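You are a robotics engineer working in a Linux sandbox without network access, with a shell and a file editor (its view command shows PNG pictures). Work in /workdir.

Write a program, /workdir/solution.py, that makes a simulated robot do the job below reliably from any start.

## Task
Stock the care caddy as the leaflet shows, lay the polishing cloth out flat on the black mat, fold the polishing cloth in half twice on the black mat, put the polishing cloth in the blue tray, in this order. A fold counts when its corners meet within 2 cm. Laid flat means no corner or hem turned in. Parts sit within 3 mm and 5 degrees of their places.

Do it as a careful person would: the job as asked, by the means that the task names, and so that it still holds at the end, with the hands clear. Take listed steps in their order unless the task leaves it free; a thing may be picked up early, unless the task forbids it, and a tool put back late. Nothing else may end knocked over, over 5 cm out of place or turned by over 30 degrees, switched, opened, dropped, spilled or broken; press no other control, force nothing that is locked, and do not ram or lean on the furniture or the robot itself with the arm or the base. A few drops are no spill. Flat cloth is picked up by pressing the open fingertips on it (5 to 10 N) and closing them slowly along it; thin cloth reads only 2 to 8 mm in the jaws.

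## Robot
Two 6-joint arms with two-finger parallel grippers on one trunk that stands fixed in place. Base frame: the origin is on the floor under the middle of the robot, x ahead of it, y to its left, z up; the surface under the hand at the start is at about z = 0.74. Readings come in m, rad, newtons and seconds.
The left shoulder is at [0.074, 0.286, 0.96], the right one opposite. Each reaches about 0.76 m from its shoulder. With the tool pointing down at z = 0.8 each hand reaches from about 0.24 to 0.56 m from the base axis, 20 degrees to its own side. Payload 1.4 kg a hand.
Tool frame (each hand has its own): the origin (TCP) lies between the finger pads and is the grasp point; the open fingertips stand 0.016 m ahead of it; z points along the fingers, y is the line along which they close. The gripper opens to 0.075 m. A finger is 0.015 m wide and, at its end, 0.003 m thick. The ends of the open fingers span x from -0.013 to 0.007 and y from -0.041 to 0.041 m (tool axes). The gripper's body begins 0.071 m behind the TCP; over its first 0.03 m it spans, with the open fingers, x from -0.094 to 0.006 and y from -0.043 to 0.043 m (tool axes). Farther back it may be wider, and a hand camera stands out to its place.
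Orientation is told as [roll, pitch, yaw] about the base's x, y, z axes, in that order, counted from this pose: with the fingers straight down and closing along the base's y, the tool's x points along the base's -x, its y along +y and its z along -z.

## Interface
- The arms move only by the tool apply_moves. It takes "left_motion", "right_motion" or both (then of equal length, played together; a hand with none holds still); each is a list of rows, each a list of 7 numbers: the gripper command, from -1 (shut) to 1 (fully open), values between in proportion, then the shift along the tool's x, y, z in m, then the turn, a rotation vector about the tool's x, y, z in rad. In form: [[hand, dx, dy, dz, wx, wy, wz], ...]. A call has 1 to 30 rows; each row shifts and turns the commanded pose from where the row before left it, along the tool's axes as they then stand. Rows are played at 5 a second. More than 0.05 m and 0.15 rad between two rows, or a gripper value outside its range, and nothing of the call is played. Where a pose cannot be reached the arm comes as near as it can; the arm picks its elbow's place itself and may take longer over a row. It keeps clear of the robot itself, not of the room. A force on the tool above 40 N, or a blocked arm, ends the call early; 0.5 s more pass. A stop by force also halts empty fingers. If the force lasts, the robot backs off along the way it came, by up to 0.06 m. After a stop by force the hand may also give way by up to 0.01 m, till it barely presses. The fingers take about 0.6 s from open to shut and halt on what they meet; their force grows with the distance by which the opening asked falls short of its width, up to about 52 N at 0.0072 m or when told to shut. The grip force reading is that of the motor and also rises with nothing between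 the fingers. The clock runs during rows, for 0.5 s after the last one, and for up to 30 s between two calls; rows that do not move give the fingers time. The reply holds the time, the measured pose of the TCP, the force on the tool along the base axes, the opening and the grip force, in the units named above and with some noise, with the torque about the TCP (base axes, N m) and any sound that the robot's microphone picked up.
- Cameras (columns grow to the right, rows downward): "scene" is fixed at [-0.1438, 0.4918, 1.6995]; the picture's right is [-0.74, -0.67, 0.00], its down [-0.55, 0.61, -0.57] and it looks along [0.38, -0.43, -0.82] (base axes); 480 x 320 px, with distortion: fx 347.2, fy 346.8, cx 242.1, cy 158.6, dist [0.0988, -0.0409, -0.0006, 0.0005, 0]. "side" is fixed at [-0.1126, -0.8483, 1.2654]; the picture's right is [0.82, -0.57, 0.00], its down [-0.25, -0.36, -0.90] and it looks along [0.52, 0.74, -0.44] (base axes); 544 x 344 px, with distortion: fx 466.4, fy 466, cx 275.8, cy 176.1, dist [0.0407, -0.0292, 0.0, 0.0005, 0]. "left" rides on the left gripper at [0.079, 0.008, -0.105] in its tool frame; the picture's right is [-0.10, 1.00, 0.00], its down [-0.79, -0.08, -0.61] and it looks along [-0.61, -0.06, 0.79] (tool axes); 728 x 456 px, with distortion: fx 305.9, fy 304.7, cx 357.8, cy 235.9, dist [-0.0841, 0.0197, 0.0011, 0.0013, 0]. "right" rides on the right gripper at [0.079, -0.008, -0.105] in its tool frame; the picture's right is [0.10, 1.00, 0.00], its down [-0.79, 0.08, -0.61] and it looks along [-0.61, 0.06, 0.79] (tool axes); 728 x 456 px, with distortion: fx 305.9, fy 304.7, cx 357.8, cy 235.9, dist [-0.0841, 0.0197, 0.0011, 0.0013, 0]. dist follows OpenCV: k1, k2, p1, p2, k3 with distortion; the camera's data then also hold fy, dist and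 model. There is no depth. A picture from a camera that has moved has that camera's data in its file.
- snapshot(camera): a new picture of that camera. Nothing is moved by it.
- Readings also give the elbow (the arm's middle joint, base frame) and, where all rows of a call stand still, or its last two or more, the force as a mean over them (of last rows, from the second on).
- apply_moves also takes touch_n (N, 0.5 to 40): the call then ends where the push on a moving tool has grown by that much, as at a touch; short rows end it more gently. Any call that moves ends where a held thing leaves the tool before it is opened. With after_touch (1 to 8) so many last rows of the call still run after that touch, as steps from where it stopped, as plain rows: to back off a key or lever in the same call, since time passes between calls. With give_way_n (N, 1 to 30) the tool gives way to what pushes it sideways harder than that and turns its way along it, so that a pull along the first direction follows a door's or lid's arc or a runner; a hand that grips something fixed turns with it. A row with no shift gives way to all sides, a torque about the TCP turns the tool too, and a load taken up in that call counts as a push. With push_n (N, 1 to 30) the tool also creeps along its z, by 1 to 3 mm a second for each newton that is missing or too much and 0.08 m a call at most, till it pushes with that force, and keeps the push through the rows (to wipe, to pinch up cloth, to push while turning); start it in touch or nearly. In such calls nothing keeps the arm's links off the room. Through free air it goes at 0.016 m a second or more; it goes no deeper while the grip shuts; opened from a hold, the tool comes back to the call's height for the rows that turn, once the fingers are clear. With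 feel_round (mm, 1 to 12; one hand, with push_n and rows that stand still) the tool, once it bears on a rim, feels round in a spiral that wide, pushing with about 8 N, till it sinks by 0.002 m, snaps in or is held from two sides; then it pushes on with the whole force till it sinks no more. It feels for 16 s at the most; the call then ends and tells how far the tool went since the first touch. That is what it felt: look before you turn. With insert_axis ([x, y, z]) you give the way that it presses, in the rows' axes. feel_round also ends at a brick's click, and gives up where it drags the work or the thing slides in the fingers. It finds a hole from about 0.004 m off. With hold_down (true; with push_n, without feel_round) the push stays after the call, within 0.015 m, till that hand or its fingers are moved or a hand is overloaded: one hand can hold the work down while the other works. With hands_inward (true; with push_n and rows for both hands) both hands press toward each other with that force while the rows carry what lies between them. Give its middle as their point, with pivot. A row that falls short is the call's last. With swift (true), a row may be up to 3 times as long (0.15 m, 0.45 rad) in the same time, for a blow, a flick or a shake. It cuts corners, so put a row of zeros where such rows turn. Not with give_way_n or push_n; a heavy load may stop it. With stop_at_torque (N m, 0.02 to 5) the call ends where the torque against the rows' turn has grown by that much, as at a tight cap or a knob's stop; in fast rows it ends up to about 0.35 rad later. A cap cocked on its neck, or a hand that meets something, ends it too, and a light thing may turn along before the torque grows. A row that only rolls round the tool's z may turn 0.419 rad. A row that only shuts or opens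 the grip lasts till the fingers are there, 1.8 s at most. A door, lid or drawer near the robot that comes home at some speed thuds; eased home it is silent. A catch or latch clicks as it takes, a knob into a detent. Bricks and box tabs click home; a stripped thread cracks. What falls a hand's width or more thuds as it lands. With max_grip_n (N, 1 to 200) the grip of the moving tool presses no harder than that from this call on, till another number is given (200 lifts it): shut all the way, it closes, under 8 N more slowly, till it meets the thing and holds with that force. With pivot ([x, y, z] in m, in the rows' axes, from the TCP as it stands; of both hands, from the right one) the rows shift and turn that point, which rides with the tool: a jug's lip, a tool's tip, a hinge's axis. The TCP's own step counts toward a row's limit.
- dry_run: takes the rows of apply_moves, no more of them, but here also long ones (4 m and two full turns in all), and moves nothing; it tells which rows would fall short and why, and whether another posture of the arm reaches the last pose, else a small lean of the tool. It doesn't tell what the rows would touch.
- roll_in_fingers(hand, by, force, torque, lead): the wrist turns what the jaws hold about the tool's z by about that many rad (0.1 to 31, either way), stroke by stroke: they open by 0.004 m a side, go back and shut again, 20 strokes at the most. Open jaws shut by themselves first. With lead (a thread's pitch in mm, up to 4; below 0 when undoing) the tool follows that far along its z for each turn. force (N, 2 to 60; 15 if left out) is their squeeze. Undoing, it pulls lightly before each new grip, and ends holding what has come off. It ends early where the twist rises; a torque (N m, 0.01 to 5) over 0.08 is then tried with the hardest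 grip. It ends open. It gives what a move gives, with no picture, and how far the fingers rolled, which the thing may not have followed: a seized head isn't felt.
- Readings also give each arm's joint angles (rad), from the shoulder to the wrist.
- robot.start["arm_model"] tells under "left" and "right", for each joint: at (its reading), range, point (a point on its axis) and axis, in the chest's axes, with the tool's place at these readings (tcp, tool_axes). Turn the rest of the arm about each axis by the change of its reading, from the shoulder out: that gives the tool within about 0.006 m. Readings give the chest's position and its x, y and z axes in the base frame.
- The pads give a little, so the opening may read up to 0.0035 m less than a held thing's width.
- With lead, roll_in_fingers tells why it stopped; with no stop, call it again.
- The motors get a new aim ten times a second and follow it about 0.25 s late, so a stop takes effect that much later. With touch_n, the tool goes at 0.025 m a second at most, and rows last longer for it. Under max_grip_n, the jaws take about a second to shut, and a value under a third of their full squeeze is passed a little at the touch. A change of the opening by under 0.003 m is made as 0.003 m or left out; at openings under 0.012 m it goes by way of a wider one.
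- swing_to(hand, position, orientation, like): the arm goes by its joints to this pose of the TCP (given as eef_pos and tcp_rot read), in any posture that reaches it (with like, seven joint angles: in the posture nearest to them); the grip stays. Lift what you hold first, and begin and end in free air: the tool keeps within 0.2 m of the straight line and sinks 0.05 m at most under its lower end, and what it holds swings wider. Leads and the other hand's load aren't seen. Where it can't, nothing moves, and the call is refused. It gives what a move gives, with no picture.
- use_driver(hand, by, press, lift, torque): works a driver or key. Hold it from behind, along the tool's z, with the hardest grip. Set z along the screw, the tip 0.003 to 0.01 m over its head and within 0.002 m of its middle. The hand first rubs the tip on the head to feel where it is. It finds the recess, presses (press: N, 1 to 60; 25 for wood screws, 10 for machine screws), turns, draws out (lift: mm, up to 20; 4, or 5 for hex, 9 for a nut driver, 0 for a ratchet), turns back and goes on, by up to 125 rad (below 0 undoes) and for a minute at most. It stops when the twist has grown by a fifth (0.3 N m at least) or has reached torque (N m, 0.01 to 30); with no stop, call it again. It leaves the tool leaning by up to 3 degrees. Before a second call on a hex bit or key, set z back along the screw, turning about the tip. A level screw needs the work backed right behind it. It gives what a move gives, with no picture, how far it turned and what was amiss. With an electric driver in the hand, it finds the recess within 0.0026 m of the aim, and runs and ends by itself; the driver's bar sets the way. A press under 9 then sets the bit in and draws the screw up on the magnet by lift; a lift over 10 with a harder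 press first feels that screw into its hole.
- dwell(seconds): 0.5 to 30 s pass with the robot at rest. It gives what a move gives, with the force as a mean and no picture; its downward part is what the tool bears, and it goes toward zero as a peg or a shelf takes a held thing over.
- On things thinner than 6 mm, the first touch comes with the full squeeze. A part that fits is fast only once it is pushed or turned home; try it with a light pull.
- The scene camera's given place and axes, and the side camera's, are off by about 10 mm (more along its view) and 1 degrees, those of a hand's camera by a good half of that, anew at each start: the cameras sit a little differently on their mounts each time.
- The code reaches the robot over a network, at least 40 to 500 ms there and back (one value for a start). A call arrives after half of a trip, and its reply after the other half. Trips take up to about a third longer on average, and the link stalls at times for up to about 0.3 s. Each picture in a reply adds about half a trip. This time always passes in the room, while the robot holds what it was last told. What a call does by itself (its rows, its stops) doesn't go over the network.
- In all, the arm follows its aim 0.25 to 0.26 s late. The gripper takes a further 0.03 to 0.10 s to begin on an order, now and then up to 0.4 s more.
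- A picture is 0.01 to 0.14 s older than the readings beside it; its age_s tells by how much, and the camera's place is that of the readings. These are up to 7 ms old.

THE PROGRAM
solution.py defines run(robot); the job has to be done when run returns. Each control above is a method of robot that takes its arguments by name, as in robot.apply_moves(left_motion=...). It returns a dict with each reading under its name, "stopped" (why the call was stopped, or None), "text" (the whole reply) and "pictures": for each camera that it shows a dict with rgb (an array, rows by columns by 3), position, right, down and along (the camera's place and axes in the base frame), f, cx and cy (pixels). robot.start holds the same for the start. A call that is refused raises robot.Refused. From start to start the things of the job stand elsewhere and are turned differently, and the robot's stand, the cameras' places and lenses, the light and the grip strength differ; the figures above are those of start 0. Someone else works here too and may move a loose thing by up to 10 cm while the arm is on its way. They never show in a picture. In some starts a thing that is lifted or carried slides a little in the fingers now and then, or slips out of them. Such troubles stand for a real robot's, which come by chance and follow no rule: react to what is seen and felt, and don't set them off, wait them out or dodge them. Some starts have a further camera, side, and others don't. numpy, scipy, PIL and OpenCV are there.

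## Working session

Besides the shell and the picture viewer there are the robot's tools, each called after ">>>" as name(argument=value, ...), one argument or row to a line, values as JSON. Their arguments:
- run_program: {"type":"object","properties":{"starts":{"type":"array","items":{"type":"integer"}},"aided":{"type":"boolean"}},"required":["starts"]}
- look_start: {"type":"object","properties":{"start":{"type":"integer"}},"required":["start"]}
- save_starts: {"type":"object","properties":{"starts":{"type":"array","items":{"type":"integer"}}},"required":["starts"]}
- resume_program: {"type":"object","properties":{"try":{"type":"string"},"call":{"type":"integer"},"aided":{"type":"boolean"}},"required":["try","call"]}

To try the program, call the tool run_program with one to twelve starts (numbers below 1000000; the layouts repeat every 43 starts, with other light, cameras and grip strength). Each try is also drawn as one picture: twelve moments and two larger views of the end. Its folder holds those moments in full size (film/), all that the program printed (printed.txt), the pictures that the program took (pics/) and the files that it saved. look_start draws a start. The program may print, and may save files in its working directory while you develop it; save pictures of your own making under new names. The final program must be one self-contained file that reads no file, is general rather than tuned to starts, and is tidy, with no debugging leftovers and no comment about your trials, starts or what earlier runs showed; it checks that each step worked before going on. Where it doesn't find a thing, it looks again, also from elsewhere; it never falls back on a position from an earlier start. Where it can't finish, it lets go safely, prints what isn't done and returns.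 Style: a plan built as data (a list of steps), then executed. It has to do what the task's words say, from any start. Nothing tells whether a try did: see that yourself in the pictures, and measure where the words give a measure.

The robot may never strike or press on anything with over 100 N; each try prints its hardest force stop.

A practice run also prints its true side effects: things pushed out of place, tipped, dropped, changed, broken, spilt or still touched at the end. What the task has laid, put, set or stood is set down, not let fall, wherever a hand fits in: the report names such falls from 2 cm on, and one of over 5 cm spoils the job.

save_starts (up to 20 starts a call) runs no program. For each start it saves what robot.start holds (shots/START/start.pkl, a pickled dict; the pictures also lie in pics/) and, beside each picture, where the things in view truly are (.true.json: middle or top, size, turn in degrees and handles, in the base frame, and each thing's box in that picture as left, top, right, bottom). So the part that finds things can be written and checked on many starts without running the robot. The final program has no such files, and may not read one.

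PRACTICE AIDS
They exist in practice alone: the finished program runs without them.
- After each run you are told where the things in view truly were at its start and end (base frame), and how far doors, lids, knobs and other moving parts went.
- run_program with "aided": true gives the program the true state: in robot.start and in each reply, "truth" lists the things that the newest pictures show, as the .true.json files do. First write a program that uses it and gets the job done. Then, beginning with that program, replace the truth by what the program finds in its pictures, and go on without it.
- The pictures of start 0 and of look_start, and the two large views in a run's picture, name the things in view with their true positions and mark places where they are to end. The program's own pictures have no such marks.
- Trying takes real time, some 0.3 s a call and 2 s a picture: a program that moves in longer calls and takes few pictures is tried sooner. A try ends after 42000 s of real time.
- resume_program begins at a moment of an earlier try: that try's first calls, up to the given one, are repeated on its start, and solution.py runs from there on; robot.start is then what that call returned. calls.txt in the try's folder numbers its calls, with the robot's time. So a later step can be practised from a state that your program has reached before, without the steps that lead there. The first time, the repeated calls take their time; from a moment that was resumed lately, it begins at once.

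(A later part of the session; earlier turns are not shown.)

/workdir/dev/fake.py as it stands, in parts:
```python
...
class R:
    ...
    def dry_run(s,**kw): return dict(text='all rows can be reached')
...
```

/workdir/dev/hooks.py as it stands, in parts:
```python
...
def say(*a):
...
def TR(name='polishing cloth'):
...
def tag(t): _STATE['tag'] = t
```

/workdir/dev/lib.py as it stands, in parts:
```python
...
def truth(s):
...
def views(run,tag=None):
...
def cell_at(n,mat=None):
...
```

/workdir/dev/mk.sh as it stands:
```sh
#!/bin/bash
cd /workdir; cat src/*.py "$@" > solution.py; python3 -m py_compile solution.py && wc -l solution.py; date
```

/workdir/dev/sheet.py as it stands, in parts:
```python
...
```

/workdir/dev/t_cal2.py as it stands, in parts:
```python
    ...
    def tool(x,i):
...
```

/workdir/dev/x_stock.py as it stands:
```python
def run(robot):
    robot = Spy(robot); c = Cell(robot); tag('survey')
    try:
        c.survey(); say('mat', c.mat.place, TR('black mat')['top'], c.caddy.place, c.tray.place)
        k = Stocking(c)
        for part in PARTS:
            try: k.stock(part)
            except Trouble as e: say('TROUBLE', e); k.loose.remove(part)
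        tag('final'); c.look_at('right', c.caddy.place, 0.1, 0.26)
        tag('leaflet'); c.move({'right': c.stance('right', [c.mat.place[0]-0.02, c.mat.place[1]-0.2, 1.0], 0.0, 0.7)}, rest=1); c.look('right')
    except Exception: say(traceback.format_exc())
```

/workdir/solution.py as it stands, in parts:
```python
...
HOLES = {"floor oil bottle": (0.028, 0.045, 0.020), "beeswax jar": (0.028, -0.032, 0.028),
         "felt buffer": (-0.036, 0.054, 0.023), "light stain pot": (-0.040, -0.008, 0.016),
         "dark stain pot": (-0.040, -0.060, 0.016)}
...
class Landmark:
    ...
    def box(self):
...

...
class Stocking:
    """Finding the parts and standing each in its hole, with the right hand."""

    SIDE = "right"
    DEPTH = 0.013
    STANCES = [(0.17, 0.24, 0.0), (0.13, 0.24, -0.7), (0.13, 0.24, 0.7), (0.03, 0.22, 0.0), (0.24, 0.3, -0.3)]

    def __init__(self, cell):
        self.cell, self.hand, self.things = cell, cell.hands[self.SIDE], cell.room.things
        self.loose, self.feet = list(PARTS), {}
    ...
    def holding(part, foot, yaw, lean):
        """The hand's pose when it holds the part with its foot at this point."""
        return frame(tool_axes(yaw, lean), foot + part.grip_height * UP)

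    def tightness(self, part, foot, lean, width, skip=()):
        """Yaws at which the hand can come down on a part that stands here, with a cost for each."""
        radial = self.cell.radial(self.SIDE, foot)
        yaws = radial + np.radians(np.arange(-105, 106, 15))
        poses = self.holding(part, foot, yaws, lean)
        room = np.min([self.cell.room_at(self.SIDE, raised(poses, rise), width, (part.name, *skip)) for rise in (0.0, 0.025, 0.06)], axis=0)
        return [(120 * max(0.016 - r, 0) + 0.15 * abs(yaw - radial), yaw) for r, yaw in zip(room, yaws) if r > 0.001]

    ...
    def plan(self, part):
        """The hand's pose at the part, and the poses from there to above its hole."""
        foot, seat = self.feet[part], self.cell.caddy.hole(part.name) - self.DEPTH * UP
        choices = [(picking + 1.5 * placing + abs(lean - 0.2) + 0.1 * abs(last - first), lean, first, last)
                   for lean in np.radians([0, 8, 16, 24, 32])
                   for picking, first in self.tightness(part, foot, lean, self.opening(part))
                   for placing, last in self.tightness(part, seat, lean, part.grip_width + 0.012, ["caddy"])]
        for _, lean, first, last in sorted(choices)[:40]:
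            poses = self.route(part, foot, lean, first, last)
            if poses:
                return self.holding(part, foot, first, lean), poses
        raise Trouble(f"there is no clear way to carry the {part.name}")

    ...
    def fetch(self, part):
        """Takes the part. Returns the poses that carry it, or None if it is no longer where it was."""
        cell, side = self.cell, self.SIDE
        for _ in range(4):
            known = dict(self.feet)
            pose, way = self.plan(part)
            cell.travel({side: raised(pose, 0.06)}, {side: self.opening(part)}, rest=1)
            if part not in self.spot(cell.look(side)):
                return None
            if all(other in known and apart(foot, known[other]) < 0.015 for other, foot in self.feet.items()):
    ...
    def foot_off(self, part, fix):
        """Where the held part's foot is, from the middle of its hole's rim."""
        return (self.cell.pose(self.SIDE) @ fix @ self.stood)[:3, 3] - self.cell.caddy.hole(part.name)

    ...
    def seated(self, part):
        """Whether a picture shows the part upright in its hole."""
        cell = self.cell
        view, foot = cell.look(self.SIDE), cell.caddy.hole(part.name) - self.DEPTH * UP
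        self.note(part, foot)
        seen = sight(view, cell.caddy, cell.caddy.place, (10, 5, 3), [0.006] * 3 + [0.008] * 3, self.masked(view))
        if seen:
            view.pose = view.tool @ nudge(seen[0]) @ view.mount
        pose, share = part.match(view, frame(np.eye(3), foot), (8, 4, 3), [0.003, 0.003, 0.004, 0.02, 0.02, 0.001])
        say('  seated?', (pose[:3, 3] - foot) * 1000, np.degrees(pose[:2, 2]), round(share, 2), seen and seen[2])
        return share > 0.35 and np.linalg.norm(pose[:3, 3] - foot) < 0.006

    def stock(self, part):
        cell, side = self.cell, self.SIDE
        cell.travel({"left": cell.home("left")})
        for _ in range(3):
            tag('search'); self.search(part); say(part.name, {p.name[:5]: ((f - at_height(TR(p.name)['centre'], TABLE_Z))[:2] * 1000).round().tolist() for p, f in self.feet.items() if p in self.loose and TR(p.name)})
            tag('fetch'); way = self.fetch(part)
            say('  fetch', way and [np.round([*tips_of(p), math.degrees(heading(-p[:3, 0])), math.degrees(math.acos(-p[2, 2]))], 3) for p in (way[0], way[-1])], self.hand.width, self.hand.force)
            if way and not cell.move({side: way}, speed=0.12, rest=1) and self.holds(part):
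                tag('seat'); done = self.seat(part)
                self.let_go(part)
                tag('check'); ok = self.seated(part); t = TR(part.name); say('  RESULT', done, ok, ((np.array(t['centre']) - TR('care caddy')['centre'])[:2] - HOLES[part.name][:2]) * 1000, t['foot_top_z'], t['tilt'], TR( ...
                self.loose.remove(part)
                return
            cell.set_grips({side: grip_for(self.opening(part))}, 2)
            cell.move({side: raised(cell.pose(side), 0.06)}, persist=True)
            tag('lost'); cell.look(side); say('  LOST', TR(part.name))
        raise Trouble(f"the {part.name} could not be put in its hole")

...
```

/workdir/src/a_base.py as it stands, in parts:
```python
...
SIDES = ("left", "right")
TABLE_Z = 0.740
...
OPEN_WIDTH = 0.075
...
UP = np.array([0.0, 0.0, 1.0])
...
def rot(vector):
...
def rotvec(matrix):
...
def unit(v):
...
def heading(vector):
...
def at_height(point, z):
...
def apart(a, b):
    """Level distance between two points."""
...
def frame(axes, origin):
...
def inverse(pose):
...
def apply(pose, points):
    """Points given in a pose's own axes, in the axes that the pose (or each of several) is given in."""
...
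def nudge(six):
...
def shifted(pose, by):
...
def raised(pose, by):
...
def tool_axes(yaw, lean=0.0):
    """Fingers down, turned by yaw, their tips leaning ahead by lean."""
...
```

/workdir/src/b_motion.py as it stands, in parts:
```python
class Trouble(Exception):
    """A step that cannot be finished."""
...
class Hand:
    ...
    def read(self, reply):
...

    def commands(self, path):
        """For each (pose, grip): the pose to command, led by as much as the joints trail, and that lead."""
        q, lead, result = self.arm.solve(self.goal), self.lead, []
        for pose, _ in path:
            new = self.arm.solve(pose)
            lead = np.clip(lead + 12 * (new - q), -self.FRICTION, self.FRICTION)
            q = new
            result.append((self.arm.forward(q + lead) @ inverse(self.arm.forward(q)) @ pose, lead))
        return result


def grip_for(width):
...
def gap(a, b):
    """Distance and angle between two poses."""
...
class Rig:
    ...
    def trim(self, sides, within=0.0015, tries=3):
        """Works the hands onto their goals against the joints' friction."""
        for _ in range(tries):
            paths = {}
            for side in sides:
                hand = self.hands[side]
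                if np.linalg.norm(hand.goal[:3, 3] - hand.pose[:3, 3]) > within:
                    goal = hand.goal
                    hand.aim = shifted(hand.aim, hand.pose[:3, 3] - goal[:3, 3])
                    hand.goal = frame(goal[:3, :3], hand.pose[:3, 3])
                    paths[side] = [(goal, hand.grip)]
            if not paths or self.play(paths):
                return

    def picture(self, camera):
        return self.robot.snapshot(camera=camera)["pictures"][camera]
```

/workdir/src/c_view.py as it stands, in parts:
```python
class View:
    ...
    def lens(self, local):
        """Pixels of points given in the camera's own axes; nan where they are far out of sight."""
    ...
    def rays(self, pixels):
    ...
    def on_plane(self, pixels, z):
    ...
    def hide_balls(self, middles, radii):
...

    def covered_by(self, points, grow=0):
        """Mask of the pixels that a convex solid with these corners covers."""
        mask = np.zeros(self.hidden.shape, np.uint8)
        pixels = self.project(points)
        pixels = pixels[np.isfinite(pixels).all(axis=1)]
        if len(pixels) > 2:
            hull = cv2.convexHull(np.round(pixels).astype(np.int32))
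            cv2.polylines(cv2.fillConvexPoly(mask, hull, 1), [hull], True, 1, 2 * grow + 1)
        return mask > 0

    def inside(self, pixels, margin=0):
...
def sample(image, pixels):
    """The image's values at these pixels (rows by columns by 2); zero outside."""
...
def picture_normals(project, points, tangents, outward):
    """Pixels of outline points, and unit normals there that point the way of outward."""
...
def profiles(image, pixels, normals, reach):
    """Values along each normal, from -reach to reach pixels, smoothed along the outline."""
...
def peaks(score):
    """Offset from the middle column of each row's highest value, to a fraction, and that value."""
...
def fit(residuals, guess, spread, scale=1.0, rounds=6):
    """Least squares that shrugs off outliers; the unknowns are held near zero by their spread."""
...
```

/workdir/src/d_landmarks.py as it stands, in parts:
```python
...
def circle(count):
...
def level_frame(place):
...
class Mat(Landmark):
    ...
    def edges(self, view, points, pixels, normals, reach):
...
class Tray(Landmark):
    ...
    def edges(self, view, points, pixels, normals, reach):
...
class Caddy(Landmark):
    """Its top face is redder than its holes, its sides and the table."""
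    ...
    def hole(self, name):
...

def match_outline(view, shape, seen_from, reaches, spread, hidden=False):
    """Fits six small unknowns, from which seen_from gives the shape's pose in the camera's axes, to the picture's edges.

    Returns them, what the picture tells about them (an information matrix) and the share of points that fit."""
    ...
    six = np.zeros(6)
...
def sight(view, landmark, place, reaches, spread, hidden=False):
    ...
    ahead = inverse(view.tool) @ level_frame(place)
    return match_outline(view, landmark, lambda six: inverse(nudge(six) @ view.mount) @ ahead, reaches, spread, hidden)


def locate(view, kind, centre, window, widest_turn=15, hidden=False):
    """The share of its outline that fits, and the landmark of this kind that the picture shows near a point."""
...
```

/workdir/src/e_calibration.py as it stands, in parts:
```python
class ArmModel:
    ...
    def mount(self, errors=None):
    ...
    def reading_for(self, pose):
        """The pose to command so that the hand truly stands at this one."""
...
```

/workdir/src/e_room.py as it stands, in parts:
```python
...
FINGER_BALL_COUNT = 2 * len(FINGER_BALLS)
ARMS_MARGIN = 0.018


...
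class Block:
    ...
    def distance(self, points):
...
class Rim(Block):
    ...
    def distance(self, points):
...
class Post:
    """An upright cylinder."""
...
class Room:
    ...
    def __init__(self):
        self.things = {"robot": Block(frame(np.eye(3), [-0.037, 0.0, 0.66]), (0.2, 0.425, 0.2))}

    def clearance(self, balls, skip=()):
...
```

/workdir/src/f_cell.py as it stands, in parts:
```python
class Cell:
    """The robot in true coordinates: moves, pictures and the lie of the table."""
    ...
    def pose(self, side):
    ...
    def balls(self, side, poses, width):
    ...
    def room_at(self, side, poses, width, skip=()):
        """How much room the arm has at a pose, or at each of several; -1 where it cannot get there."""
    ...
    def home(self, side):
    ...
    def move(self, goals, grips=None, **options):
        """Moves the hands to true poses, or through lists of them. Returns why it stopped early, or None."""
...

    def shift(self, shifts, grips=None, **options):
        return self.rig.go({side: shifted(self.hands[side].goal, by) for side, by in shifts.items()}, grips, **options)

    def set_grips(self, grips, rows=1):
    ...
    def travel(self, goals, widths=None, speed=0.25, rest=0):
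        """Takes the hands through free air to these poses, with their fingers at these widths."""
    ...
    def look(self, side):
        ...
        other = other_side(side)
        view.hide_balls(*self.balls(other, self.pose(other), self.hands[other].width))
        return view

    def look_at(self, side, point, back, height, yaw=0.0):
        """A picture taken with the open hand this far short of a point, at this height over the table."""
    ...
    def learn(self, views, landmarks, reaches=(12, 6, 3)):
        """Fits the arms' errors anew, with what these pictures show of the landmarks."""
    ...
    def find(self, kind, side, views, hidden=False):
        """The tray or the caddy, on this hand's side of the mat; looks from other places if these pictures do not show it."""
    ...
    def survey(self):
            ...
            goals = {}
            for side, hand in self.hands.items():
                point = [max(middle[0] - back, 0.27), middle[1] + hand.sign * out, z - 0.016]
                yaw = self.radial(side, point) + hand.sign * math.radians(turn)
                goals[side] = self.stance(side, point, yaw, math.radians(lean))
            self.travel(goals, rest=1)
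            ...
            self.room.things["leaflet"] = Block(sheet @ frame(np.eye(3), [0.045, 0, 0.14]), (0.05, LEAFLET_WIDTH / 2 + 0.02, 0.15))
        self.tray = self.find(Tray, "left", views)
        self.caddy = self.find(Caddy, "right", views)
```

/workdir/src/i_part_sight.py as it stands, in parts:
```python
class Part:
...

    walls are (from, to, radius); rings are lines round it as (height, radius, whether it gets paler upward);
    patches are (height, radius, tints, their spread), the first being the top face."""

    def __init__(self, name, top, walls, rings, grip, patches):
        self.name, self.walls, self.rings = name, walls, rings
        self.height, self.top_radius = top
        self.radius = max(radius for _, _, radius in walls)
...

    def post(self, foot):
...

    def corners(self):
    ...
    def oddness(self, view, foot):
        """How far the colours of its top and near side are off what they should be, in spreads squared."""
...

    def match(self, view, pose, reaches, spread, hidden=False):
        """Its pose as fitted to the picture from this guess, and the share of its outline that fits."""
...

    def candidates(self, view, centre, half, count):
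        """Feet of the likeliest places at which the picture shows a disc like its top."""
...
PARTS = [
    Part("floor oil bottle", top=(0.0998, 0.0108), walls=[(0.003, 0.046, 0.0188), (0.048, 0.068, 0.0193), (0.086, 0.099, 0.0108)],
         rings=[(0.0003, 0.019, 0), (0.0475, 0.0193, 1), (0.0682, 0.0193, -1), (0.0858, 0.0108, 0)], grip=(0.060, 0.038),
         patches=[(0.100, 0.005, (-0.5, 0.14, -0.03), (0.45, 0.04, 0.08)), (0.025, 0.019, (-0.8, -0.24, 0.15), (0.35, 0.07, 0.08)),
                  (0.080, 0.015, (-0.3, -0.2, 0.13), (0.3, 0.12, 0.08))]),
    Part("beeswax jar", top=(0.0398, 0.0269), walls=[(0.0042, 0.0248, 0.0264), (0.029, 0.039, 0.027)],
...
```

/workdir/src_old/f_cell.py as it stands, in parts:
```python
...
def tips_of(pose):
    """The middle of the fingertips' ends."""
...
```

```bash
cd /workdir; python3 - <<'E'
p='src/d_landmarks.py'; s=open(p).read()
a=s.index('def match_outline'); b=s.index('def locate')
s=s[:a]+'''def guesses(*spans):
    """All sixes on a grid, given (index, reach, step) for each unknown that varies."""
    values = np.meshgrid(*[np.arange(-round(reach / step), round(reach / step) + 1) * step for _, reach, step in spans])
    return sum(np.outer(value, np.eye(6)[index]) for value, (index, _, _) in zip(values, spans))


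def match_outline(view, shape, seen_from, reaches, spread, hidden=False, starts=None):
    """Fits six small unknowns, from which seen_from gives the shape's pose in the camera's axes, to the picture's edges.

    Returns them, what the picture tells about them (an information matrix) and the share of points that fit."""
    free = (~(view.hidden | hidden)).astype(np.float32)

    def outline(six):
        local = seen_from(six)
        points, tangents, outward = shape.outline(inverse(local)[:3, 3])
        pixels, normals = picture_normals(lambda p: view.lens(apply(local, p)), points, tangents, outward)
        keep = view.inside(pixels, 3) & (sample(free, pixels[None])[0] > 0.99)
        return points[keep], pixels[keep], normals[keep]

    def promise(six):
        found = outline(six)
        return np.clip(shape.edges(view, *found, 2).max(axis=1), 0, 3).sum() / (len(found[0]) + 30) if len(found[0]) else 0.0

    six = np.zeros(6) if starts is None else max(starts, key=promise)
    for reach in reaches:
        points, pixels, normals = outline(six)
        shown = len(points)
        if shown < 15:
            return None
        clear = ndimage.minimum_filter1d(profiles(free, pixels, normals, reach) > 0.99, 5, axis=1)
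        offset, strength = peaks(shape.edges(view, points, pixels, normals, reach) * clear)
        strong = strength > 1
        if strong.sum() < 15:
            return None
        points, normals, seen = points[strong], normals[strong], (pixels + offset[:, None] * normals)[strong]

        def misses(x):
            return np.sum((view.lens(apply(seen_from(x), points)) - seen) * normals, axis=1)

        six = fit(misses, six, spread, scale=max(0.6, reach / 5), rounds=3)
    now = misses(six)
    good = np.abs(now) < 1.2
    jacobian = np.array([misses(six + 1e-6 * e) - now for e in np.eye(6)]).T[good] * 1e6
    return six, jacobian.T @ jacobian, good.sum() / shown


def sight(view, landmark, place, reaches, spread, hidden=False, starts=None):
    """Shifts the hand (tool axes) till the landmark's outline lies on the picture's edges."""
    ahead = inverse(view.tool) @ level_frame(place)
    return match_outline(view, landmark, lambda six: inverse(nudge(six) @ view.mount) @ ahead, reaches, spread, hidden, starts)


'''+s[b:]
open(p,'w').write(s)
p='src/i_part_sight.py'; s=open(p).read()
s=s.replace("def match(self, view, pose, reaches, spread, hidden=False):","def match(self, view, pose, reaches, spread, hidden=False, starts=None):").replace("reaches, spread, hidden)\n        return (pose","reaches, spread, hidden, starts)\n        return (pose")
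open(p,'w').write(s)
E
cat > dev/t_seat.py <<'E'
from lib import *
import time
rows={p.name:[] for p in PARTS}; bad=[]; T=[]
for run in sorted(glob.glob(f'runs/{sys.argv[1]}_start*')):
    vs=views(run); stood=None; first=[v for v in vs if v.tag=='search'][0]
    G=locate(first,Caddy,first.truth['care caddy']['centre'],0.06)[1]
    for a in vs:
        if a.tag not in('fetch','seat','seated','rim'): continue
        t=min((a.truth[p.name] for p in PARTS if p.name in a.truth), key=lambda t: np.linalg.norm(np.array(t['centre'])-a.tool[:3,3])); part=[p for p in PARTS if p.name==t['name']][0]
        if a.tag=='fetch':
            stood=inverse(a.tool)@frame(rot(heading(a.tool[:3,1])*UP),at_height(a.tool[:3,3],TABLE_Z)); continue
        t0=time.time(); mid=frame(np.eye(3),part.grip_height*UP); local=inverse(a.mount)
        f=match_outline(a,part,lambda six: local@nudge(six)@stood,(5,3,2),[0.01,0.003,0.01,0.05,0.3,0.001],False,guesses((0,.008,.002),(2,.006,.003),(4,.14,.07)))
        share=f[2] if f else 0; held=nudge(f[0])@stood if f else stood
        cad=a.truth['care caddy']; C=Caddy([*cad['centre'][:2],math.radians(cad['yaw']+90)]); gauge=level_frame(G.place)@inverse(level_frame(C.place))
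        hidden=a.covered_by(apply(a.tool@held,part.corners()),4)
        for p in PARTS:
            if p is not part and p.name in a.truth: hidden|=a.covered_by(apply(gauge,p.post(at_height(a.truth[p.name]['centre'],a.truth[p.name]['foot_top_z'][0])).corners()),4)
        seen=sight(a,G,G.place,(6,4,3),[0.008]*3+[0.01]*3,hidden,guesses((0,.012,.002),(1,.012,.002))); T.append(time.time()-t0)
        if not seen: print('none',run,a.name); continue
        P=inverse(gauge)@a.tool@nudge(seen[0])@held; est=apply(P,[0,0,part.height/2]); err=(est-t['centre'])*1000; ray=unit(a.pose[:3,3]-a.tool[:3,3])
        rows[part.name].append([*err,err@ray,share,seen[2],np.degrees(np.hypot(*P[:2,2]))-t['tilt']])
        if np.hypot(*err[:2])>2.5 or share<.5 or seen[2]<.6: bad.append((run[-7:],a.name,part.name[:5],err.round(1).tolist(),round(share,2),round(seen[2],2),t['tilt'],(seen[0][:3]*1000).round().tolist(),(f[0][:3]*1000).round().tolist() if f else None))
for n,r in rows.items():
    r=np.array(r); print(n,len(r),'median',np.median(r,0).round(2),'lat err pct',np.percentile(np.hypot(r[:,0],r[:,1]),[50,80,95]).round(1),'z sd',r[:,2].std().round(1))
for b in bad[:30]: print(b)
print(len(bad),np.mean(T))
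E
./py dev/t_seat.py 049 | sed 's/np.float64//g'
```

```text
floor oil bottle 36 median [ 1.1   0.47 -1.31 -1.56  0.63  0.99  0.19] lat err pct [1.3 2.3 6. ] z sd 2.0
beeswax jar 33 median [ 0.16  0.08 -0.83 -0.58  0.87  0.96  0.19] lat err pct [0.4 0.7 3.2] z sd 1.7
felt buffer 33 median [ 1.44  0.05 -1.36 -2.02  0.8   0.95  0.45] lat err pct [1.6 1.9 3.2] z sd 1.0
light stain pot 39 median [ 0.7  -0.02 -0.62 -0.97  0.79  0.92  0.18] lat err pct [0.9 1.3 1.4] z sd 1.1
dark stain pot 19 median [ 1.08 -0.57 -1.82 -2.09  0.91  0.89  0.07] lat err pct [1.4 1.5 1.7] z sd 0.5
('_start0', '041_right', 'floor', [4.5, 0.6, -2.0], (0.49), (0.98), 4, [2.0, -11.0, 0.0], [-4.0, 0.0, 1.0])
('_start0', '106_right', 'felt ', [3.4, -0.7, -1.9], (0.47), (0.93), 2, [0.0, -8.0, 1.0], [4.0, 0.0, -1.0])
('start13', '030_right', 'floor', [-0.2, 1.4, -1.5], (0.5), (0.98), 1, [-6.0, -2.0, 4.0], [4.0, 1.0, 0.0])
('start13', '038_right', 'floor', [2.3, 0.2, -2.3], (0.38), (0.97), 0, [-6.0, -2.0, 3.0], [2.0, -0.0, 2.0])
('start13', '108_right', 'felt ', [2.9, -0.5, -1.1], (0.52), (0.96), 6, [-6.0, 0.0, 3.0], [4.0, -0.0, -0.0])
('start22', '124_right', 'light', [0.6, -0.3, -0.7], (0.48), (0.89), 2, [5.0, 3.0, -3.0], [0.0, 0.0, 1.0])
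('start28', '033_right', 'floor', [2.9, 1.5, -4.2], (0.63), (0.98), 3, [5.0, -12.0, 0.0], [-4.0, 1.0, 4.0])
('start28', '041_right', 'floor', [6.5, 1.0, -2.7], (0.54), (0.97), 3, [4.0, -13.0, -1.0], [-7.0, 0.0, 3.0])
('start28', '080_right', 'felt ', [4.3, -0.2, -1.4], (0.46), (0.96), 1, [2.0, -12.0, -0.0], [3.0, 1.0, -1.0])
('start28', '108_right', 'light', [-0.4, 0.4, 0.0], (0.49), (0.89), 1, [-5.0, -8.0, 0.0], [0.0, 0.0, -1.0])
('start30', '087_right', 'beesw', [3.7, -3.2, -6.4], (0.35), (0.92), 2, [-4.0, -8.0, 0.0], [-4.0, 0.0, 7.0])
('start30', '123_right', 'felt ', [1.4, -0.1, 1.0], (0.42), (0.94), 18, [2.0, -8.0, -3.0], [4.0, -0.0, -2.0])
('start33', '030_right', 'floor', [7.4, 1.6, -10.5], (0.52), (0.98), 4, [-0.0, -5.0, 2.0], [-7.0, 1.0, 11.0])
('start33', '038_right', 'floor', [4.1, 0.2, -5.9], (0.48), (0.97), 6, [-0.0, -3.0, 0.0], [-4.0, -0.0, 5.0])
('start39', '056_right', 'floor', [-0.1, 0.7, -0.8], (0.48), (0.99), 0, [-4.0, -7.0, -0.0], [3.0, 1.0, -1.0])
('start39', '064_right', 'floor', [3.6, -1.1, -6.3], (0.63), (0.99), 1, [-5.0, -6.0, 0.0], [-1.0, 0.0, 5.0])
('start39', '103_right', 'beesw', [6.3, -5.7, -8.9], (0.45), (0.92), 1, [-6.0, -2.0, 1.0], [-3.0, -1.0, 8.0])
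('_start5', '036_right', 'floor', [5.8, 0.5, -2.1], (0.52), (1.0), 4, [3.0, -4.0, -1.0], [-5.0, 1.0, 1.0])
18 0.25369353145360946
```

```bash
cd /workdir; python3 - <<'E'
p='dev/t_seat.py'; s=open(p).read()
s=s.replace("""f=match_outline(a,part,lambda six: local@nudge(six)@stood,(5,3,2),[0.01,0.003,0.01,0.05,0.3,0.001],False,guesses((0,.008,.002),(2,.006,.003),(4,.14,.07)))""",
"""fs=[match_outline(a,part,lambda six: local@nudge(six)@stood,r,[0.01,0.003,0.01,0.05,0.3,0.001],False,g) for r,g in (((14,8,4,3,2),None),((6,4,3,2),None),((5,3,2),guesses((0,.008,.001),(2,.006,.002))),((5,3,2),guesses((0,.006,.0015),(2,.004,.002),(4,.35,.05))))]; W.append([x[2] if x else 0 for x in fs]); f=fs[int(np.argmax(W[-1]))]""").replace("T=[]","T=[]; W=[]")
s=s.replace("@stood if f else stood","@stood if f else stood; held=shifted(held,0.011*a.mount[:3,3])")
s+="W=np.array(W); print((W>W.max(1,keepdims=True)-0.05).mean(0),[(W[:,c].max(1)>W.max(1)-0.05).mean() for c in ([0,2],[0,3],[2,3],[0,1,2],[0,2,3])])\n"
open(p,'w').write(s)
E
./py dev/t_seat.py 049 | sed 's/np.float64//g'
```

```text
floor oil bottle 36 median [-0.05  0.29 -0.02 -0.01  0.68  0.99 -0.16] lat err pct [0.7 1.2 1.8] z sd 0.5
beeswax jar 33 median [-0.72  0.43  0.13  0.88  0.87  0.96  0.09] lat err pct [0.9 1.2 1.5] z sd 0.4
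felt buffer 33 median [ 0.33  0.06 -0.52 -0.58  0.8   0.95  0.45] lat err pct [0.7 0.8 1.7] z sd 0.8
light stain pot 39 median [-0.01  0.38  0.45  0.51  0.79  0.92  0.02] lat err pct [0.6 1.  1.5] z sd 1.3
dark stain pot 19 median [ 0.27  0.07 -0.77 -0.66  0.91  0.89  0.06] lat err pct [0.5 0.7 1. ] z sd 0.4
('_start0', '106_right', 'felt ', [2.9, -0.8, -1.5], (0.52), (0.93), 2, [0.0, -8.0, 1.0], [5.0, 0.0, -1.0])
('start28', '080_right', 'felt ', [1.1, 0.2, -0.0], (0.49), (0.96), 1, [2.0, -12.0, -0.0], [3.0, 0.0, -2.0])
2 0.6486518681049347
[0.7812 0.55   0.9313 0.8313] [(0.94375), (0.90625), (0.98125), (0.96875), (0.9875)]
```

```bash
cd /workdir; python3 - <<'E'
p='src/b_motion.py'; s=open(p).read()
s=s.replace('''    def commands(self, path):''','''    def allow_for(self, error):
        """Takes it that the hand stands this far off its goal, so that the next move makes up for it."""
        self.goal, self.aim = shifted(self.goal, error), shifted(self.aim, error)

    def commands(self, path):''')
s=s.replace('''                    goal = hand.goal
                    hand.aim = shifted(hand.aim, hand.pose[:3, 3] - goal[:3, 3])
                    hand.goal = frame(goal[:3, :3], hand.pose[:3, 3])
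                    paths[side] = [(goal, hand.grip)]
''','''                    paths[side] = [(hand.goal, hand.grip)]
                    hand.allow_for(hand.pose[:3, 3] - hand.goal[:3, 3])
''')
s=s.replace('''    def picture(self, camera):''','''    def foresee(self, paths):
        """Whether the robot finds every (pose, grip) of these lists in reach, once it has got to the first."""
        motions, count = {}, max(len(path) for path in paths.values())
        for side, path in paths.items():
            path = (path + path[-1:] * count)[:count]
            steps = [inverse(a) @ b for a, (b, _) in zip([self.hands[side].aim] + [pose for pose, _ in path], path)]
            motions[side + "_motion"] = [[float(v) for v in (grip, *step[:3, 3], *rotvec(step[:3, :3]))]
                                         for step, (_, grip) in zip(steps, path)]
        try:
            text = self.robot.dry_run(**motions)["text"]
        except self.robot.Refused:
            return False
        return all(rows.strip() == "1" for rows in re.findall(r"fall short: row ([\\d, ]+)", text))

    def picture(self, camera):''')
open(p,'w').write(s)

p='src/e_room.py'; s=open(p).read()
s=s.replace('''        self.things = {"robot": Block(frame(np.eye(3), [-0.037, 0.0, 0.66]), (0.2, 0.425, 0.2))}
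''','''        self.things = {"robot": Block(frame(np.eye(3), [TRUNK_X - 0.2, 0.0, TRUNK_Z - 0.2]), (0.208, 0.43, 0.208)),
                       "left shoulder": Post([0.06, 0.3, 1.02], 0.06), "right shoulder": Post([0.06, -0.3, 1.02], 0.06)}
''').replace("ARMS_MARGIN = 0.018\n","ARMS_MARGIN = 0.025\nTRUNK_X, TRUNK_Z = 0.163, 0.86\n")
open(p,'w').write(s)

p='src/c_view.py'; s=open(p).read()
s=s.replace('''    def covered_by(self''','''    def hide_ledge(self, x, z):
        """Hides what lies behind a level ledge that ends at this x."""
        pixels = np.stack(np.meshgrid(np.arange(4, self.width, 8), np.arange(4, self.height, 8)), -1)
        ledge = (self.on_plane(pixels, z)[..., 0] < x) & (self.rays(pixels)[..., 2] < 0)
        self.hidden = self.hidden | (cv2.resize(ledge.astype(np.float32), (self.width, self.height)) > 0.1)

    def covered_by(self''')
open(p,'w').write(s)

p='src/f_cell.py'; s=open(p).read()
s=s.replace('''        view.hide_balls(*self.balls(other, self.pose(other), self.hands[other].width))
''','''        view.hide_balls(*self.balls(other, self.pose(other), self.hands[other].width))
        view.hide_ledge(TRUNK_X + 0.006, TRUNK_Z)
''')
s=s.replace('''    def shift(self, shifts''','''    def can(self, ways, width):
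        """Whether the robot itself would let the hands through these poses; a hand with none goes home."""
        paths = {}
        for side in SIDES:
            way = ways.get(side, [self.home(side)])
            point = tips_of(way[0])
            way = [self.stance(side, [max(point[0], 0.28), point[1], max(point[2], 0.88)])] + way
            paths[side] = [(self.arms[side].reading_for(pose), grip_for(width)) for pose in way]
        return self.rig.foresee(paths)

    def shift(self, shifts''')
s=s.replace('''        self.tray = self.find(Tray, "left", views)''','''        for side, hand in self.hands.items():
            beside = frame(np.eye(3), [0.5, self.mat.place[1] + hand.sign * 0.79, 0.72])
            self.room.things[side + " bench"] = Block(beside, (0.4, 0.2, 0.1))
        self.tray = self.find(Tray, "left", views)''')
open(p,'w').write(s)
E
cat > src/j_stocking.py <<'E'


class Stocking:
    """Finding the parts and standing each in its hole, with the right hand."""

    SIDE = "right"
    STANCES = [(0.17, 0.24, 0.0), (0.13, 0.24, -0.7), (0.13, 0.24, 0.7), (0.03, 0.22, 0.0), (0.24, 0.3, -0.3)]
    NUDGES = 0.0015 * np.array([[0, 0], [0, 0], [1, 0], [-1, 0], [0, 1], [0, -1]])

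    def __init__(self, cell):
        self.cell, self.hand, self.things = cell, cell.hands[self.SIDE], cell.room.things
        self.loose, self.feet = list(PARTS), {}
        self.held = None

    def note(self, part, foot):
        self.feet[part] = foot
        self.things[part.name] = part.post(foot)

    def forget(self, part):
        self.feet.pop(part, None)
        self.things.pop(part.name, None)

    def note_caddy(self, caddy):
        self.cell.caddy = caddy
        self.things["caddy"] = Block(*caddy.box())
        for part in set(PARTS) - set(self.loose):
            self.note(part, self.seat_of(part))

    def seat_of(self, part):
        return self.cell.caddy.hole(part.name) - HOLE_DEPTH * UP

    def masked(self, view):
        """Pixels that the standing parts cover."""
        return np.any([view.hidden] + [view.covered_by(part.post(foot).corners(), 3) for part, foot in self.feet.items()], axis=0)

    def spot(self, view):
        """Notes where the picture shows loose parts standing on the table, and returns those."""
        found = []
        for part in self.loose:
            for foot in part.candidates(view, self.cell.mat.place + [-0.02, -0.28, 0], (0.28, 0.42), 18):
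                if self.things["caddy"].distance(foot + 0.01 * UP) > 0.005 and part.oddness(view, foot) < 11:
                    pose, share = part.match(view, frame(np.eye(3), foot), (4, 3), [0.01, 0.01, 0.003] + [0.001] * 3)
                    found.append((min(share, 0.75) - part.oddness(view, pose[:3, 3]) / 14, part, at_height(pose[:3, 3], TABLE_Z)))
        taken = {}
        for score, part, foot in sorted(found, key=lambda f: -f[0]):
            if score > 0.25 and part not in taken and all(apart(foot, at) > 0.028 for at in taken.values()):
                taken[part] = foot
                self.note(part, foot)
        return set(taken)

    def search(self, part):
        """Looks for the loose parts, from one place after another till it has seen them all; true if it saw this one."""
        cell, seen = self.cell, set()
        for stance in self.STANCES:
            view = cell.look_at(self.SIDE, cell.caddy.place, *stance)
            if not seen:
                score, caddy = locate(view, Caddy, cell.caddy.place, 0.13, 30, self.masked(view))
                if score > 0.3 and apart(caddy.place, cell.caddy.place) > 0.012:
                    cell.caddy = caddy
                if not self.feet:
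                    cell.learn([view], [cell.mat, cell.caddy])
                self.note_caddy(cell.caddy)
            seen |= self.spot(view)
            if len(seen) == len(self.loose):
                break
        return part in seen

    @staticmethod
    def holding(part, foot, yaw, lean):
        """The hand's pose when it holds the part with its foot at this point."""
        return frame(tool_axes(yaw, lean), foot + part.grip_height * UP)

    @staticmethod
    def opening(part):
        return min(OPEN_WIDTH, part.grip_width + 0.024)

    def tightness(self, part, foot, lean, width, skip=()):
        """Yaws at which the hand can come down on a part that stands here, with a cost for each."""
        radial = self.cell.radial(self.SIDE, foot)
        yaws = radial + np.radians(np.arange(-105, 106, 15))
        poses = self.holding(part, foot, yaws, lean)
        room = np.min([self.cell.room_at(self.SIDE, raised(poses, rise), width, (part.name, *skip)) for rise in (0.0, 0.025, 0.06)], axis=0)
        eyes = raised(poses @ self.cell.arms[self.SIDE].mount(), 0.06)[:, :3, 3]
        blind = eyes[:, 0] + (foot[0] - part.radius - eyes[:, 0]) * (eyes[:, 2] - TRUNK_Z) / (eyes[:, 2] - foot[2]) < TRUNK_X + 0.008
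        return [(120 * max(0.016 - r, 0) + 0.15 * abs(yaw - radial) + 2 * b, yaw) for r, yaw, b in zip(room, yaws, blind) if r > 0.001]

    def route(self, part, start, end, lean, first, last):
        """Poses that carry the part from its foot at start to above end, as low as the way is clear; or None."""
        aside = np.cross(UP, unit((end - start) * [1, 1, 0]))
        rims = np.vstack([z * UP + part.radius * circle(8) for z in (0.0, 0.02, part.height)])
        for height, detour in sorted(((h, d) for h in (0.782, 0.812, 0.835, 0.865) for d in (0, 0.05, -0.05, 0.1, -0.1)),
                                     key=lambda way: way[0] + 0.2 * abs(way[1])):
            stations = np.array([[*at_height(point, height), yaw] for point, yaw in
                                 ((start, first), ((start + end) / 2 + detour * aside, (first + last) / 2), (end, last))])
            fine = np.vstack([np.linspace(a, b, 10) for a, b in zip(stations, stations[1:])])
            room = self.cell.room_at(self.SIDE, self.holding(part, fine[:, :3], fine[:, 3], lean), part.grip_width, (part.name,))
            clear = np.min([thing.distance(fine[:, None, :3] + rims).min(axis=1) for name, thing in self.things.items() if name != part.name], axis=0)
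            if all(space.min() > max(0.0, min(0.012, space[0] - 0.001, space[-1] - 0.001)) for space in (room, clear)):
                return [self.holding(part, station[:3], station[3], lean) for station in stations]
        return None

    def plan(self, part, spent):
        """The hand's poses from its grip on the part to above its hole; grips like those already spent cost more."""
        foot, seat = self.feet[part], self.seat_of(part)
        choices = [(picking + 1.5 * placing + abs(lean - 0.15) + 0.1 * abs(last - first)
                    + sum(gap(self.holding(part, foot, first, lean), pose)[1] < 0.2 for pose in spent), lean, first, last)
                   for lean in np.radians([0, 8, 16, 24, 32, -8, -16, -24])
                   for placings in [self.tightness(part, seat, lean, part.grip_width + 0.012, ["caddy"])]
                   for picking, first in self.tightness(part, foot, lean, self.opening(part)) for placing, last in placings]
        refused = set()
        for _, lean, first, last in sorted(choices)[:300]:
            grip = self.holding(part, foot, first, lean)
            way = (lean, first) not in refused and self.route(part, foot, seat, lean, first, last)
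            if way and not self.cell.can({self.SIDE: [raised(grip, 0.06), shifted(grip, [-0.004, 0, -0.002])]}, self.opening(part)):
                refused.add((lean, first))
            elif way and self.cell.can({self.SIDE: way + [self.holding(part, seat, last, lean)]}, part.grip_width):
                return [grip] + way
        raise Trouble(f"there is no clear way to carry the {part.name}")

    def holds(self, part):
        return abs(self.hand.width - part.grip_width + 0.001) < 0.007 and self.hand.grip < -0.9

    def grip(self, part, pose):
        """Comes down on a part from just above and takes hold of it."""
        cell, side = self.cell, self.SIDE
        cell.move({side: raised(pose, 0.035)}, speed=0.1)
        cell.rig.trim([side], 0.002)
        if cell.move({side: pose}, speed=0.08, rest=1):
            return False
        cell.rig.trim([side])
        cell.set_grips({side: grip_for(part.grip_width + 0.004)}, 2)
        cell.set_grips({side: -1.0}, 2)
        return self.holds(part)

    def fetch(self, part, spent):
        """Takes the part. Returns the poses that carry it, or None if it is no longer where it was."""
        cell, side = self.cell, self.SIDE
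        for _ in range(4):
            known = dict(self.feet)
            way = self.plan(part, spent)
            cell.travel({side: raised(way[0], 0.06)}, {side: self.opening(part)}, rest=1)
            if part not in self.spot(cell.look(side)):
                break
            if all(other in known and apart(foot, known[other]) < 0.015 for other, foot in self.feet.items()):
                foot = self.feet[part]
                way[:2] = [shifted(pose, foot - known[part]) for pose in way[:2]]
                if not self.grip(part, way[0]):
                    self.let_go(part)
                    break
                self.held = inverse(cell.pose(side)) @ frame(np.eye(3), foot)
                self.held[1, 3] = -part.grip_height * self.held[1, 2]
                self.forget(part)
                return way
        spent.append(way[0])
        return None

    def see_held(self, part, view):
        """Puts right how the part lies in the hand."""
        eye, found = view.mount[:3, 3], []
        for starts in (guesses((0, 0.008, 0.001), (2, 0.006, 0.002)), guesses((0, 0.006, 0.0015), (2, 0.004, 0.002), (4, 0.35, 0.05)),
                       guesses((0, 0.018, 0.002), (2, 0.018, 0.002), (4, 0.2, 0.1))):
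            seen = match_outline(view, part, lambda six: inverse(view.mount) @ nudge(six) @ self.held, (5, 3, 2),
                                 [0.01, 0.003, 0.01, 0.05, 0.3, 0.001], starts=starts)
            found += [(seen[2], shifted(nudge(seen[0]) @ self.held, part.BLUR * eye))] if seen else []
            if seen and seen[2] > 0.62:
                break
        share, held = max(found, key=lambda f: f[0], default=(0.0, None))
        say('  held', round(share, 2), len(found))
        if share > 0.4:
            self.held = held

    def see_caddy(self, view, hidden):
        """How the hand truly stands to the caddy, as a shift in its own axes; None if the caddy is not there."""
        caddy = self.cell.caddy
        seen = sight(view, caddy, caddy.place, (6, 4, 3), [0.008] * 3 + [0.01] * 3, hidden, guesses((0, 0.016, 0.002), (1, 0.016, 0.002)))
        say('  caddy', seen and round(seen[2], 2))
        return nudge(seen[0]) if seen and seen[2] > 0.6 else None

    def measure(self, part):
        view = self.cell.look(self.SIDE)
        self.see_held(part, view)
        return self.see_caddy(view, self.masked(view) | view.covered_by(apply(view.tool @ self.held, part.corners()), 4))

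    def foot_off(self, part, fix):
        """Where the held part's foot is, from the middle of its hole's rim."""
        return (self.cell.pose(self.SIDE) @ fix @ self.held)[:3, 3] - self.cell.caddy.hole(part.name)

    def upright(self, foot, fix=np.eye(4)):
        """The hand's pose in which the held part stands upright with its foot at this point."""
        axes = (self.cell.pose(self.SIDE) @ fix @ self.held)[:3, :3]
        return frame(rot(np.cross(axes[:, 2], UP)) @ axes, foot) @ inverse(self.held) @ inverse(fix)

    def lower(self, part, fix, heights, aside=(0, 0)):
        """Brings the part down over its hole by steps, making up at each for how far it has strayed."""
        for height in heights:
            off = at_height(aside, height)
            self.cell.move({self.SIDE: self.upright(self.cell.caddy.hole(part.name) + off, fix)}, speed=0.04)
            self.hand.allow_for((self.foot_off(part, fix) - off) * [1, 1, height > 0.003] * (height > 0))
            say('    at', height, self.foot_off(part, fix) * 1000, self.hand.force)

    def seat(self, part):
        """Lowers the held part into its hole; true once a picture shows it on the hole's floor."""
        fix = self.measure(part)
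        for aside in self.NUDGES:
            if fix is None or not self.holds(part):
                return False
            self.lower(part, fix, [0.012, 0.008])
            fix = self.measure(part)
            if fix is None or not self.holds(part):
                return False
            sight_line = heading(-self.cell.pose(self.SIDE)[:3, 0])
            aside = rot(sight_line * UP)[:2, :2] @ aside
            self.lower(part, fix, [0.006, 0.004, 0.002, 0.0005, -0.008], aside)
            if self.foot_off(part, fix)[2] < -0.005:
                self.lower(part, fix, [-HOLE_DEPTH - 0.004])
            tag('seated'); fix = self.measure(part); tag('seat')
            say('  down', fix is not None and self.foot_off(part, fix) * 1000)
            if fix is not None and self.foot_off(part, fix)[2] < 0.004 - HOLE_DEPTH:
                return True
            self.cell.shift({self.SIDE: 0.01 * UP}, speed=0.05)
        return False

    def let_go(self, part):
        cell, side = self.cell, self.SIDE
        cell.set_grips({side: max(self.hand.grip, grip_for(part.grip_width + 0.012))}, 2)
        cell.move({side: raised(cell.pose(side), 0.06)}, speed=0.1, persist=True)

    def put_back(self, part, way):
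        """Carries the held part back to where it stood."""
        cell, side = self.cell, self.SIDE
        cell.move({side: [raised(cell.pose(side), 0.02)] + way[:0:-1]}, speed=0.1, persist=True)
        if self.holds(part):
            cell.move({side: self.upright(at_height(way[0][:3, 3], TABLE_Z - 0.003))}, speed=0.06, rest=1)

    def seated(self, part):
        """Whether a picture shows the part upright in its hole."""
        view, foot = self.cell.look(self.SIDE), self.seat_of(part)
        fix = self.see_caddy(view, self.masked(view) | view.covered_by(part.post(foot).corners(), 3))
        if fix is not None:
            view.pose = view.tool @ fix @ view.mount
        pose, share = part.match(view, frame(np.eye(3), foot), (4, 3), [0.003, 0.003, 0.004, 0.02, 0.02, 0.001],
                                 starts=guesses((0, 0.003, 0.0015), (1, 0.003, 0.0015)))
        top = apply(pose, part.height * UP) - foot - part.height * UP
        say('  seated?', top * 1000, np.degrees(pose[:2, 2]), round(share, 2))
        return share > 0.35 and np.linalg.norm(top) < 0.006 and pose[2, 2] > math.cos(0.09)

    def stock(self, part):
        cell, side, spent = self.cell, self.SIDE, []
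        cell.travel({"left": cell.home("left")})
        for _ in range(6):
            tag('search')
            if not self.search(part):
                say('NOT FOUND', TR(part.name)); break
            say(part.name, {p.name[:5]: ((f - at_height(TR(p.name)['centre'], TABLE_Z))[:2] * 1000).round().tolist() for p, f in self.feet.items() if p in self.loose and TR(p.name)})
            tag('fetch'); way = self.fetch(part, spent)
            say('  fetch', way and [np.round([*tips_of(p), math.degrees(heading(-p[:3, 0])), math.degrees(math.asin(p[2, 0]))], 3) for p in (way[0], way[-1])], self.hand.width, self.hand.force)
            if not way:
                continue
            tag('seat')
            done = not cell.move({side: way[1:]}, speed=0.1) and self.holds(part) and self.seat(part)
            if not done and self.holds(part):
                spent.append(way[0]); say('PUT BACK')
                self.put_back(part, way)
            self.let_go(part)
            tag('check' if done else 'lost')
            ok = self.seated(part); t = TR(part.name); say('  RESULT', part.name, done, ok, ((np.array(t['centre']) - TR('care caddy')['centre'])[:2] - HOLES[part.name][:2]) * 1000, t['foot_top_z'], t['tilt'])
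            if ok:
                self.loose.remove(part)
                self.note(part, self.seat_of(part))
                return
        raise Trouble(f"the {part.name} could not be put in its hole")
E
python3 - <<'E'
p='/workdir/src/i_part_sight.py'; s=open(p).read()
s=s.replace('''the first being the top face."""

''','''the first being the top face."""

    BLUR = 0.011  # the share by which blurred edges make it seem farther off than it is

''')
open(p,'w').write(s)
E
cat > dev/t_plan.py <<'E'
from lib import *
import time
Cell.can=lambda *a:True
for n in range(43):
    c=cell_at(n); t=truth(n); m=c.mat.place; c.caddy=Caddy([m[0]+.07,m[1]-.325,0]); c.room.things['leaflet']=Block(frame(rot([0,0.32,0]),[m[0]+0.29,m[1]-0.24,0.855]),(0.05,0.23,0.16))
    for s,h in c.hands.items(): c.room.things[s+' bench']=Block(frame(np.eye(3),[.5,m[1]+h.sign*.79,.72]),(.4,.2,.1))
    k=Stocking(c); k.note_caddy(c.caddy); out=[]
    if not all(p.name in t for p in PARTS): print(n,'missing'); continue
    for p in PARTS: k.note(p,at_height(t[p.name]['centre'],TABLE_Z))
    t0=time.time()
    for p in PARTS:
        try:
            w=k.plan(p,[]); out.append((round(math.degrees(math.asin(w[0][2,0]))),round((w[1][2,3]-w[0][2,3])*1000),round(1000*float(c.room_at('right',w[0],k.opening(p),(p.name,))))))
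        except Trouble as e: out.append(('FAIL',k.feet[p][:2]))
        k.loose.remove(p); k.note(p,k.seat_of(p))
    print(n,out,round(time.time()-t0,1))
E
./py dev/t_plan.py
```

```text
0 [(-8, 72, 17), (-8, 42, 30), (-24, 42, 18), (-8, 42, 24), (8, 42, 15)] 0.3
1 [(-8, 42, 19), (-8, 42, 40), (-24, 42, 48), (-8, 42, 19), (-8, 42, 20)] 0.3
2 [(-8, 42, 23), (-16, 42, 23), (16, 42, 24), (-8, 42, 19), (16, 42, 17)] 0.3
3 [(-8, 42, 37), (-8, 42, 34), (-16, 42, 33), (-8, 42, 17), (-8, 42, 18)] 0.3
4 [(-8, 42, 26), (16, 42, 16), (-24, 42, 19), (-8, 42, 17), (16, 42, 16)] 0.3
5 [(0, 72, 17), (-8, 42, 21), (-16, 42, 38), (-8, 42, 18), (-8, 42, 33)] 0.3
6 [(-8, 42, 16), (-8, 72, 19), (-16, 42, 22), (-8, 42, 17), (-8, 42, 36)] 0.3
7 [(-8, 42, 28), (8, 42, 22), (-24, 42, 22), (8, 42, 20), (-8, 42, 24)] 0.3
8 [(-8, 42, 27), (-16, 42, 24), (-16, 42, 47), (-8, 42, 20), (-8, 42, 47)] 0.3
9 [(-8, 42, 30), (-8, 42, 28), (-24, 42, 16), (-8, 42, 47), (-8, 42, 26)] 0.2
10 [(-16, 42, 31), (-16, 42, 32), (-24, 42, 22), (-8, 42, 40), (-8, 42, 28)] 0.2
11 [(-8, 42, 50), (-8, 42, 30), (-24, 42, 44), (-8, 42, 20), (-8, 42, 19)] 0.3
12 [(-8, 42, 25), (-8, 42, 20), (-24, 42, 17), (0, 42, 16), (-8, 42, 23)] 0.3
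13 [(-24, 42, 40), (-32, 42, 32), (-24, 42, 48), (-8, 42, 23), (-8, 42, 47)] 0.3
14 [(-8, 42, 24), (-8, 42, 36), (-24, 42, 38), (-8, 42, 27), (-8, 42, 16)] 0.3
15 [(-8, 42, 30), (-8, 72, 31), (-16, 42, 33), (-8, 42, 47), (-8, 42, 19)] 0.3
16 [(-8, 42, 18), (-8, 42, 18), (-24, 42, 17), (-8, 42, 29), (-8, 42, 29)] 0.3
17 [(-8, 72, 16), (-8, 42, 22), (-16, 42, 25), (-8, 42, 33), (16, 42, 20)] 0.3
18 [(-8, 42, 32), (-8, 72, 41), (-24, 42, 17), (-8, 42, 20), (-8, 42, 32)] 0.3
19 [(-24, 42, 32), (-32, 42, 31), (-24, 42, 46), (-8, 42, 46), (-8, 42, 47)] 0.2
20 [(-8, 42, 56), (-8, 42, 18), (-16, 42, 28), (-8, 42, 20), (-8, 42, 41)] 0.2
21 [(0, 42, 23), (-8, 42, 25), (-24, 42, 31), (-8, 42, 22), (-8, 42, 21)] 0.3
22 [(0, 42, 17), (0, 42, 16), (-24, 42, 19), (-8, 42, 17), (8, 42, 18)] 0.2
23 [(0, 42, 20), (-8, 42, 18), (-24, 42, 27), (-8, 42, 19), (-8, 42, 45)] 0.2
24 [(-8, 42, 33), (-8, 42, 27), (-24, 42, 22), (-8, 42, 17), (-8, 42, 19)] 0.2
25 [(-8, 42, 46), (-16, 42, 19), (-16, 42, 40), (-8, 42, 20), (-8, 42, 17)] 0.2
26 [(-8, 42, 41), (-8, 42, 16), (-16, 42, 44), (-8, 42, 20), (-8, 42, 24)] 0.3
27 [(-8, 42, 28), (-8, 42, 22), (-16, 42, 21), (-8, 42, 47), (-8, 42, 47)] 0.3
28 [(-8, 42, 18), (16, 72, 16), (-24, 42, 16), (16, 42, 23), (-8, 42, 18)] 0.3
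29 [(-8, 42, 50), (-8, 42, 25), (-16, 42, 31), (8, 42, 16), (-8, 42, 32)] 0.3
30 [(-8, 42, 25), (16, 42, 17), (-24, 42, 20), (8, 42, 14), (24, 42, 11)] 0.3
31 [(-24, 42, 41), (-24, 42, 16), (-24, 42, 37), (-8, 42, 47), (-8, 42, 41)] 0.3
32 [(-8, 42, 40), (-8, 42, 21), (-16, 42, 44), (-8, 42, 21), (-8, 42, 16)] 0.3
33 [(-8, 42, 22), (-8, 42, 21), (8, 42, 4), (-8, 42, 21), (16, 42, 22)] 0.3
34 [(0, 42, 21), (-8, 42, 24), (-16, 42, 23), (16, 42, 17), (-8, 42, 23)] 0.3
35 [(-8, 42, 47), (-16, 42, 27), (-16, 42, 20), (-8, 42, 43), (-8, 42, 47)] 0.3
36 [(-8, 42, 42), (-8, 42, 29), (-24, 42, 38), (-8, 42, 30), (-8, 42, 34)] 0.3
37 [(-8, 42, 25), (-8, 42, 23), (-16, 42, 29), (-8, 42, 29), (-8, 42, 35)] 0.3
38 [(-8, 42, 37), (-16, 42, 25), (-16, 42, 31), (-8, 42, 22), (-8, 42, 26)] 0.3
39 [(-8, 42, 28), (-8, 42, 28), (-24, 42, 37), (8, 42, 16), (-8, 42, 37)] 0.3
40 [(-8, 42, 17), (-8, 42, 17), (16, 42, 24), (8, 42, 16), (16, 42, 22)] 0.3
41 [(-24, 42, 36), (-32, 42, 28), (-24, 42, 37), (-8, 42, 47), (-8, 42, 41)] 0.3
42 [(-8, 42, 44), (-8, 72, 16), (-24, 72, 37), (-8, 42, 47), (-8, 42, 37)] 0.3
```

```bash
cd /workdir; sed -i 's/math.degrees(math.asin(p\[2, 0\]))/-math.degrees(math.asin(p[2, 0]))/' src/j_stocking.py; dev/mk.sh dev/hooks.py dev/x_stock.py; cat > dev/cs.sh <<'E'
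#!/bin/bash
for d in /workdir/runs/$1_start*; do echo "== ${d##*_} $(tail -1 $d/log.txt | cut -d']' -f1) downs=$(grep -c ' down ' $d/log.txt)"; grep -E "RESULT|note|TROUBLE|NOT FOUND|PUT BACK|Error|File|LYING|RIGHT" $d/log.txt | grep -vE "RESULT.*True True \[[ -]*[012]\. +-?[012]\.\] \[0.752, [0-9.]*\] [012]$" | cut -c1-${N:-200} | head -${H:-12}; done; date
E
chmod +x dev/cs.sh
```

```text
1950 solution.py
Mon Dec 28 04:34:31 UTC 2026
```

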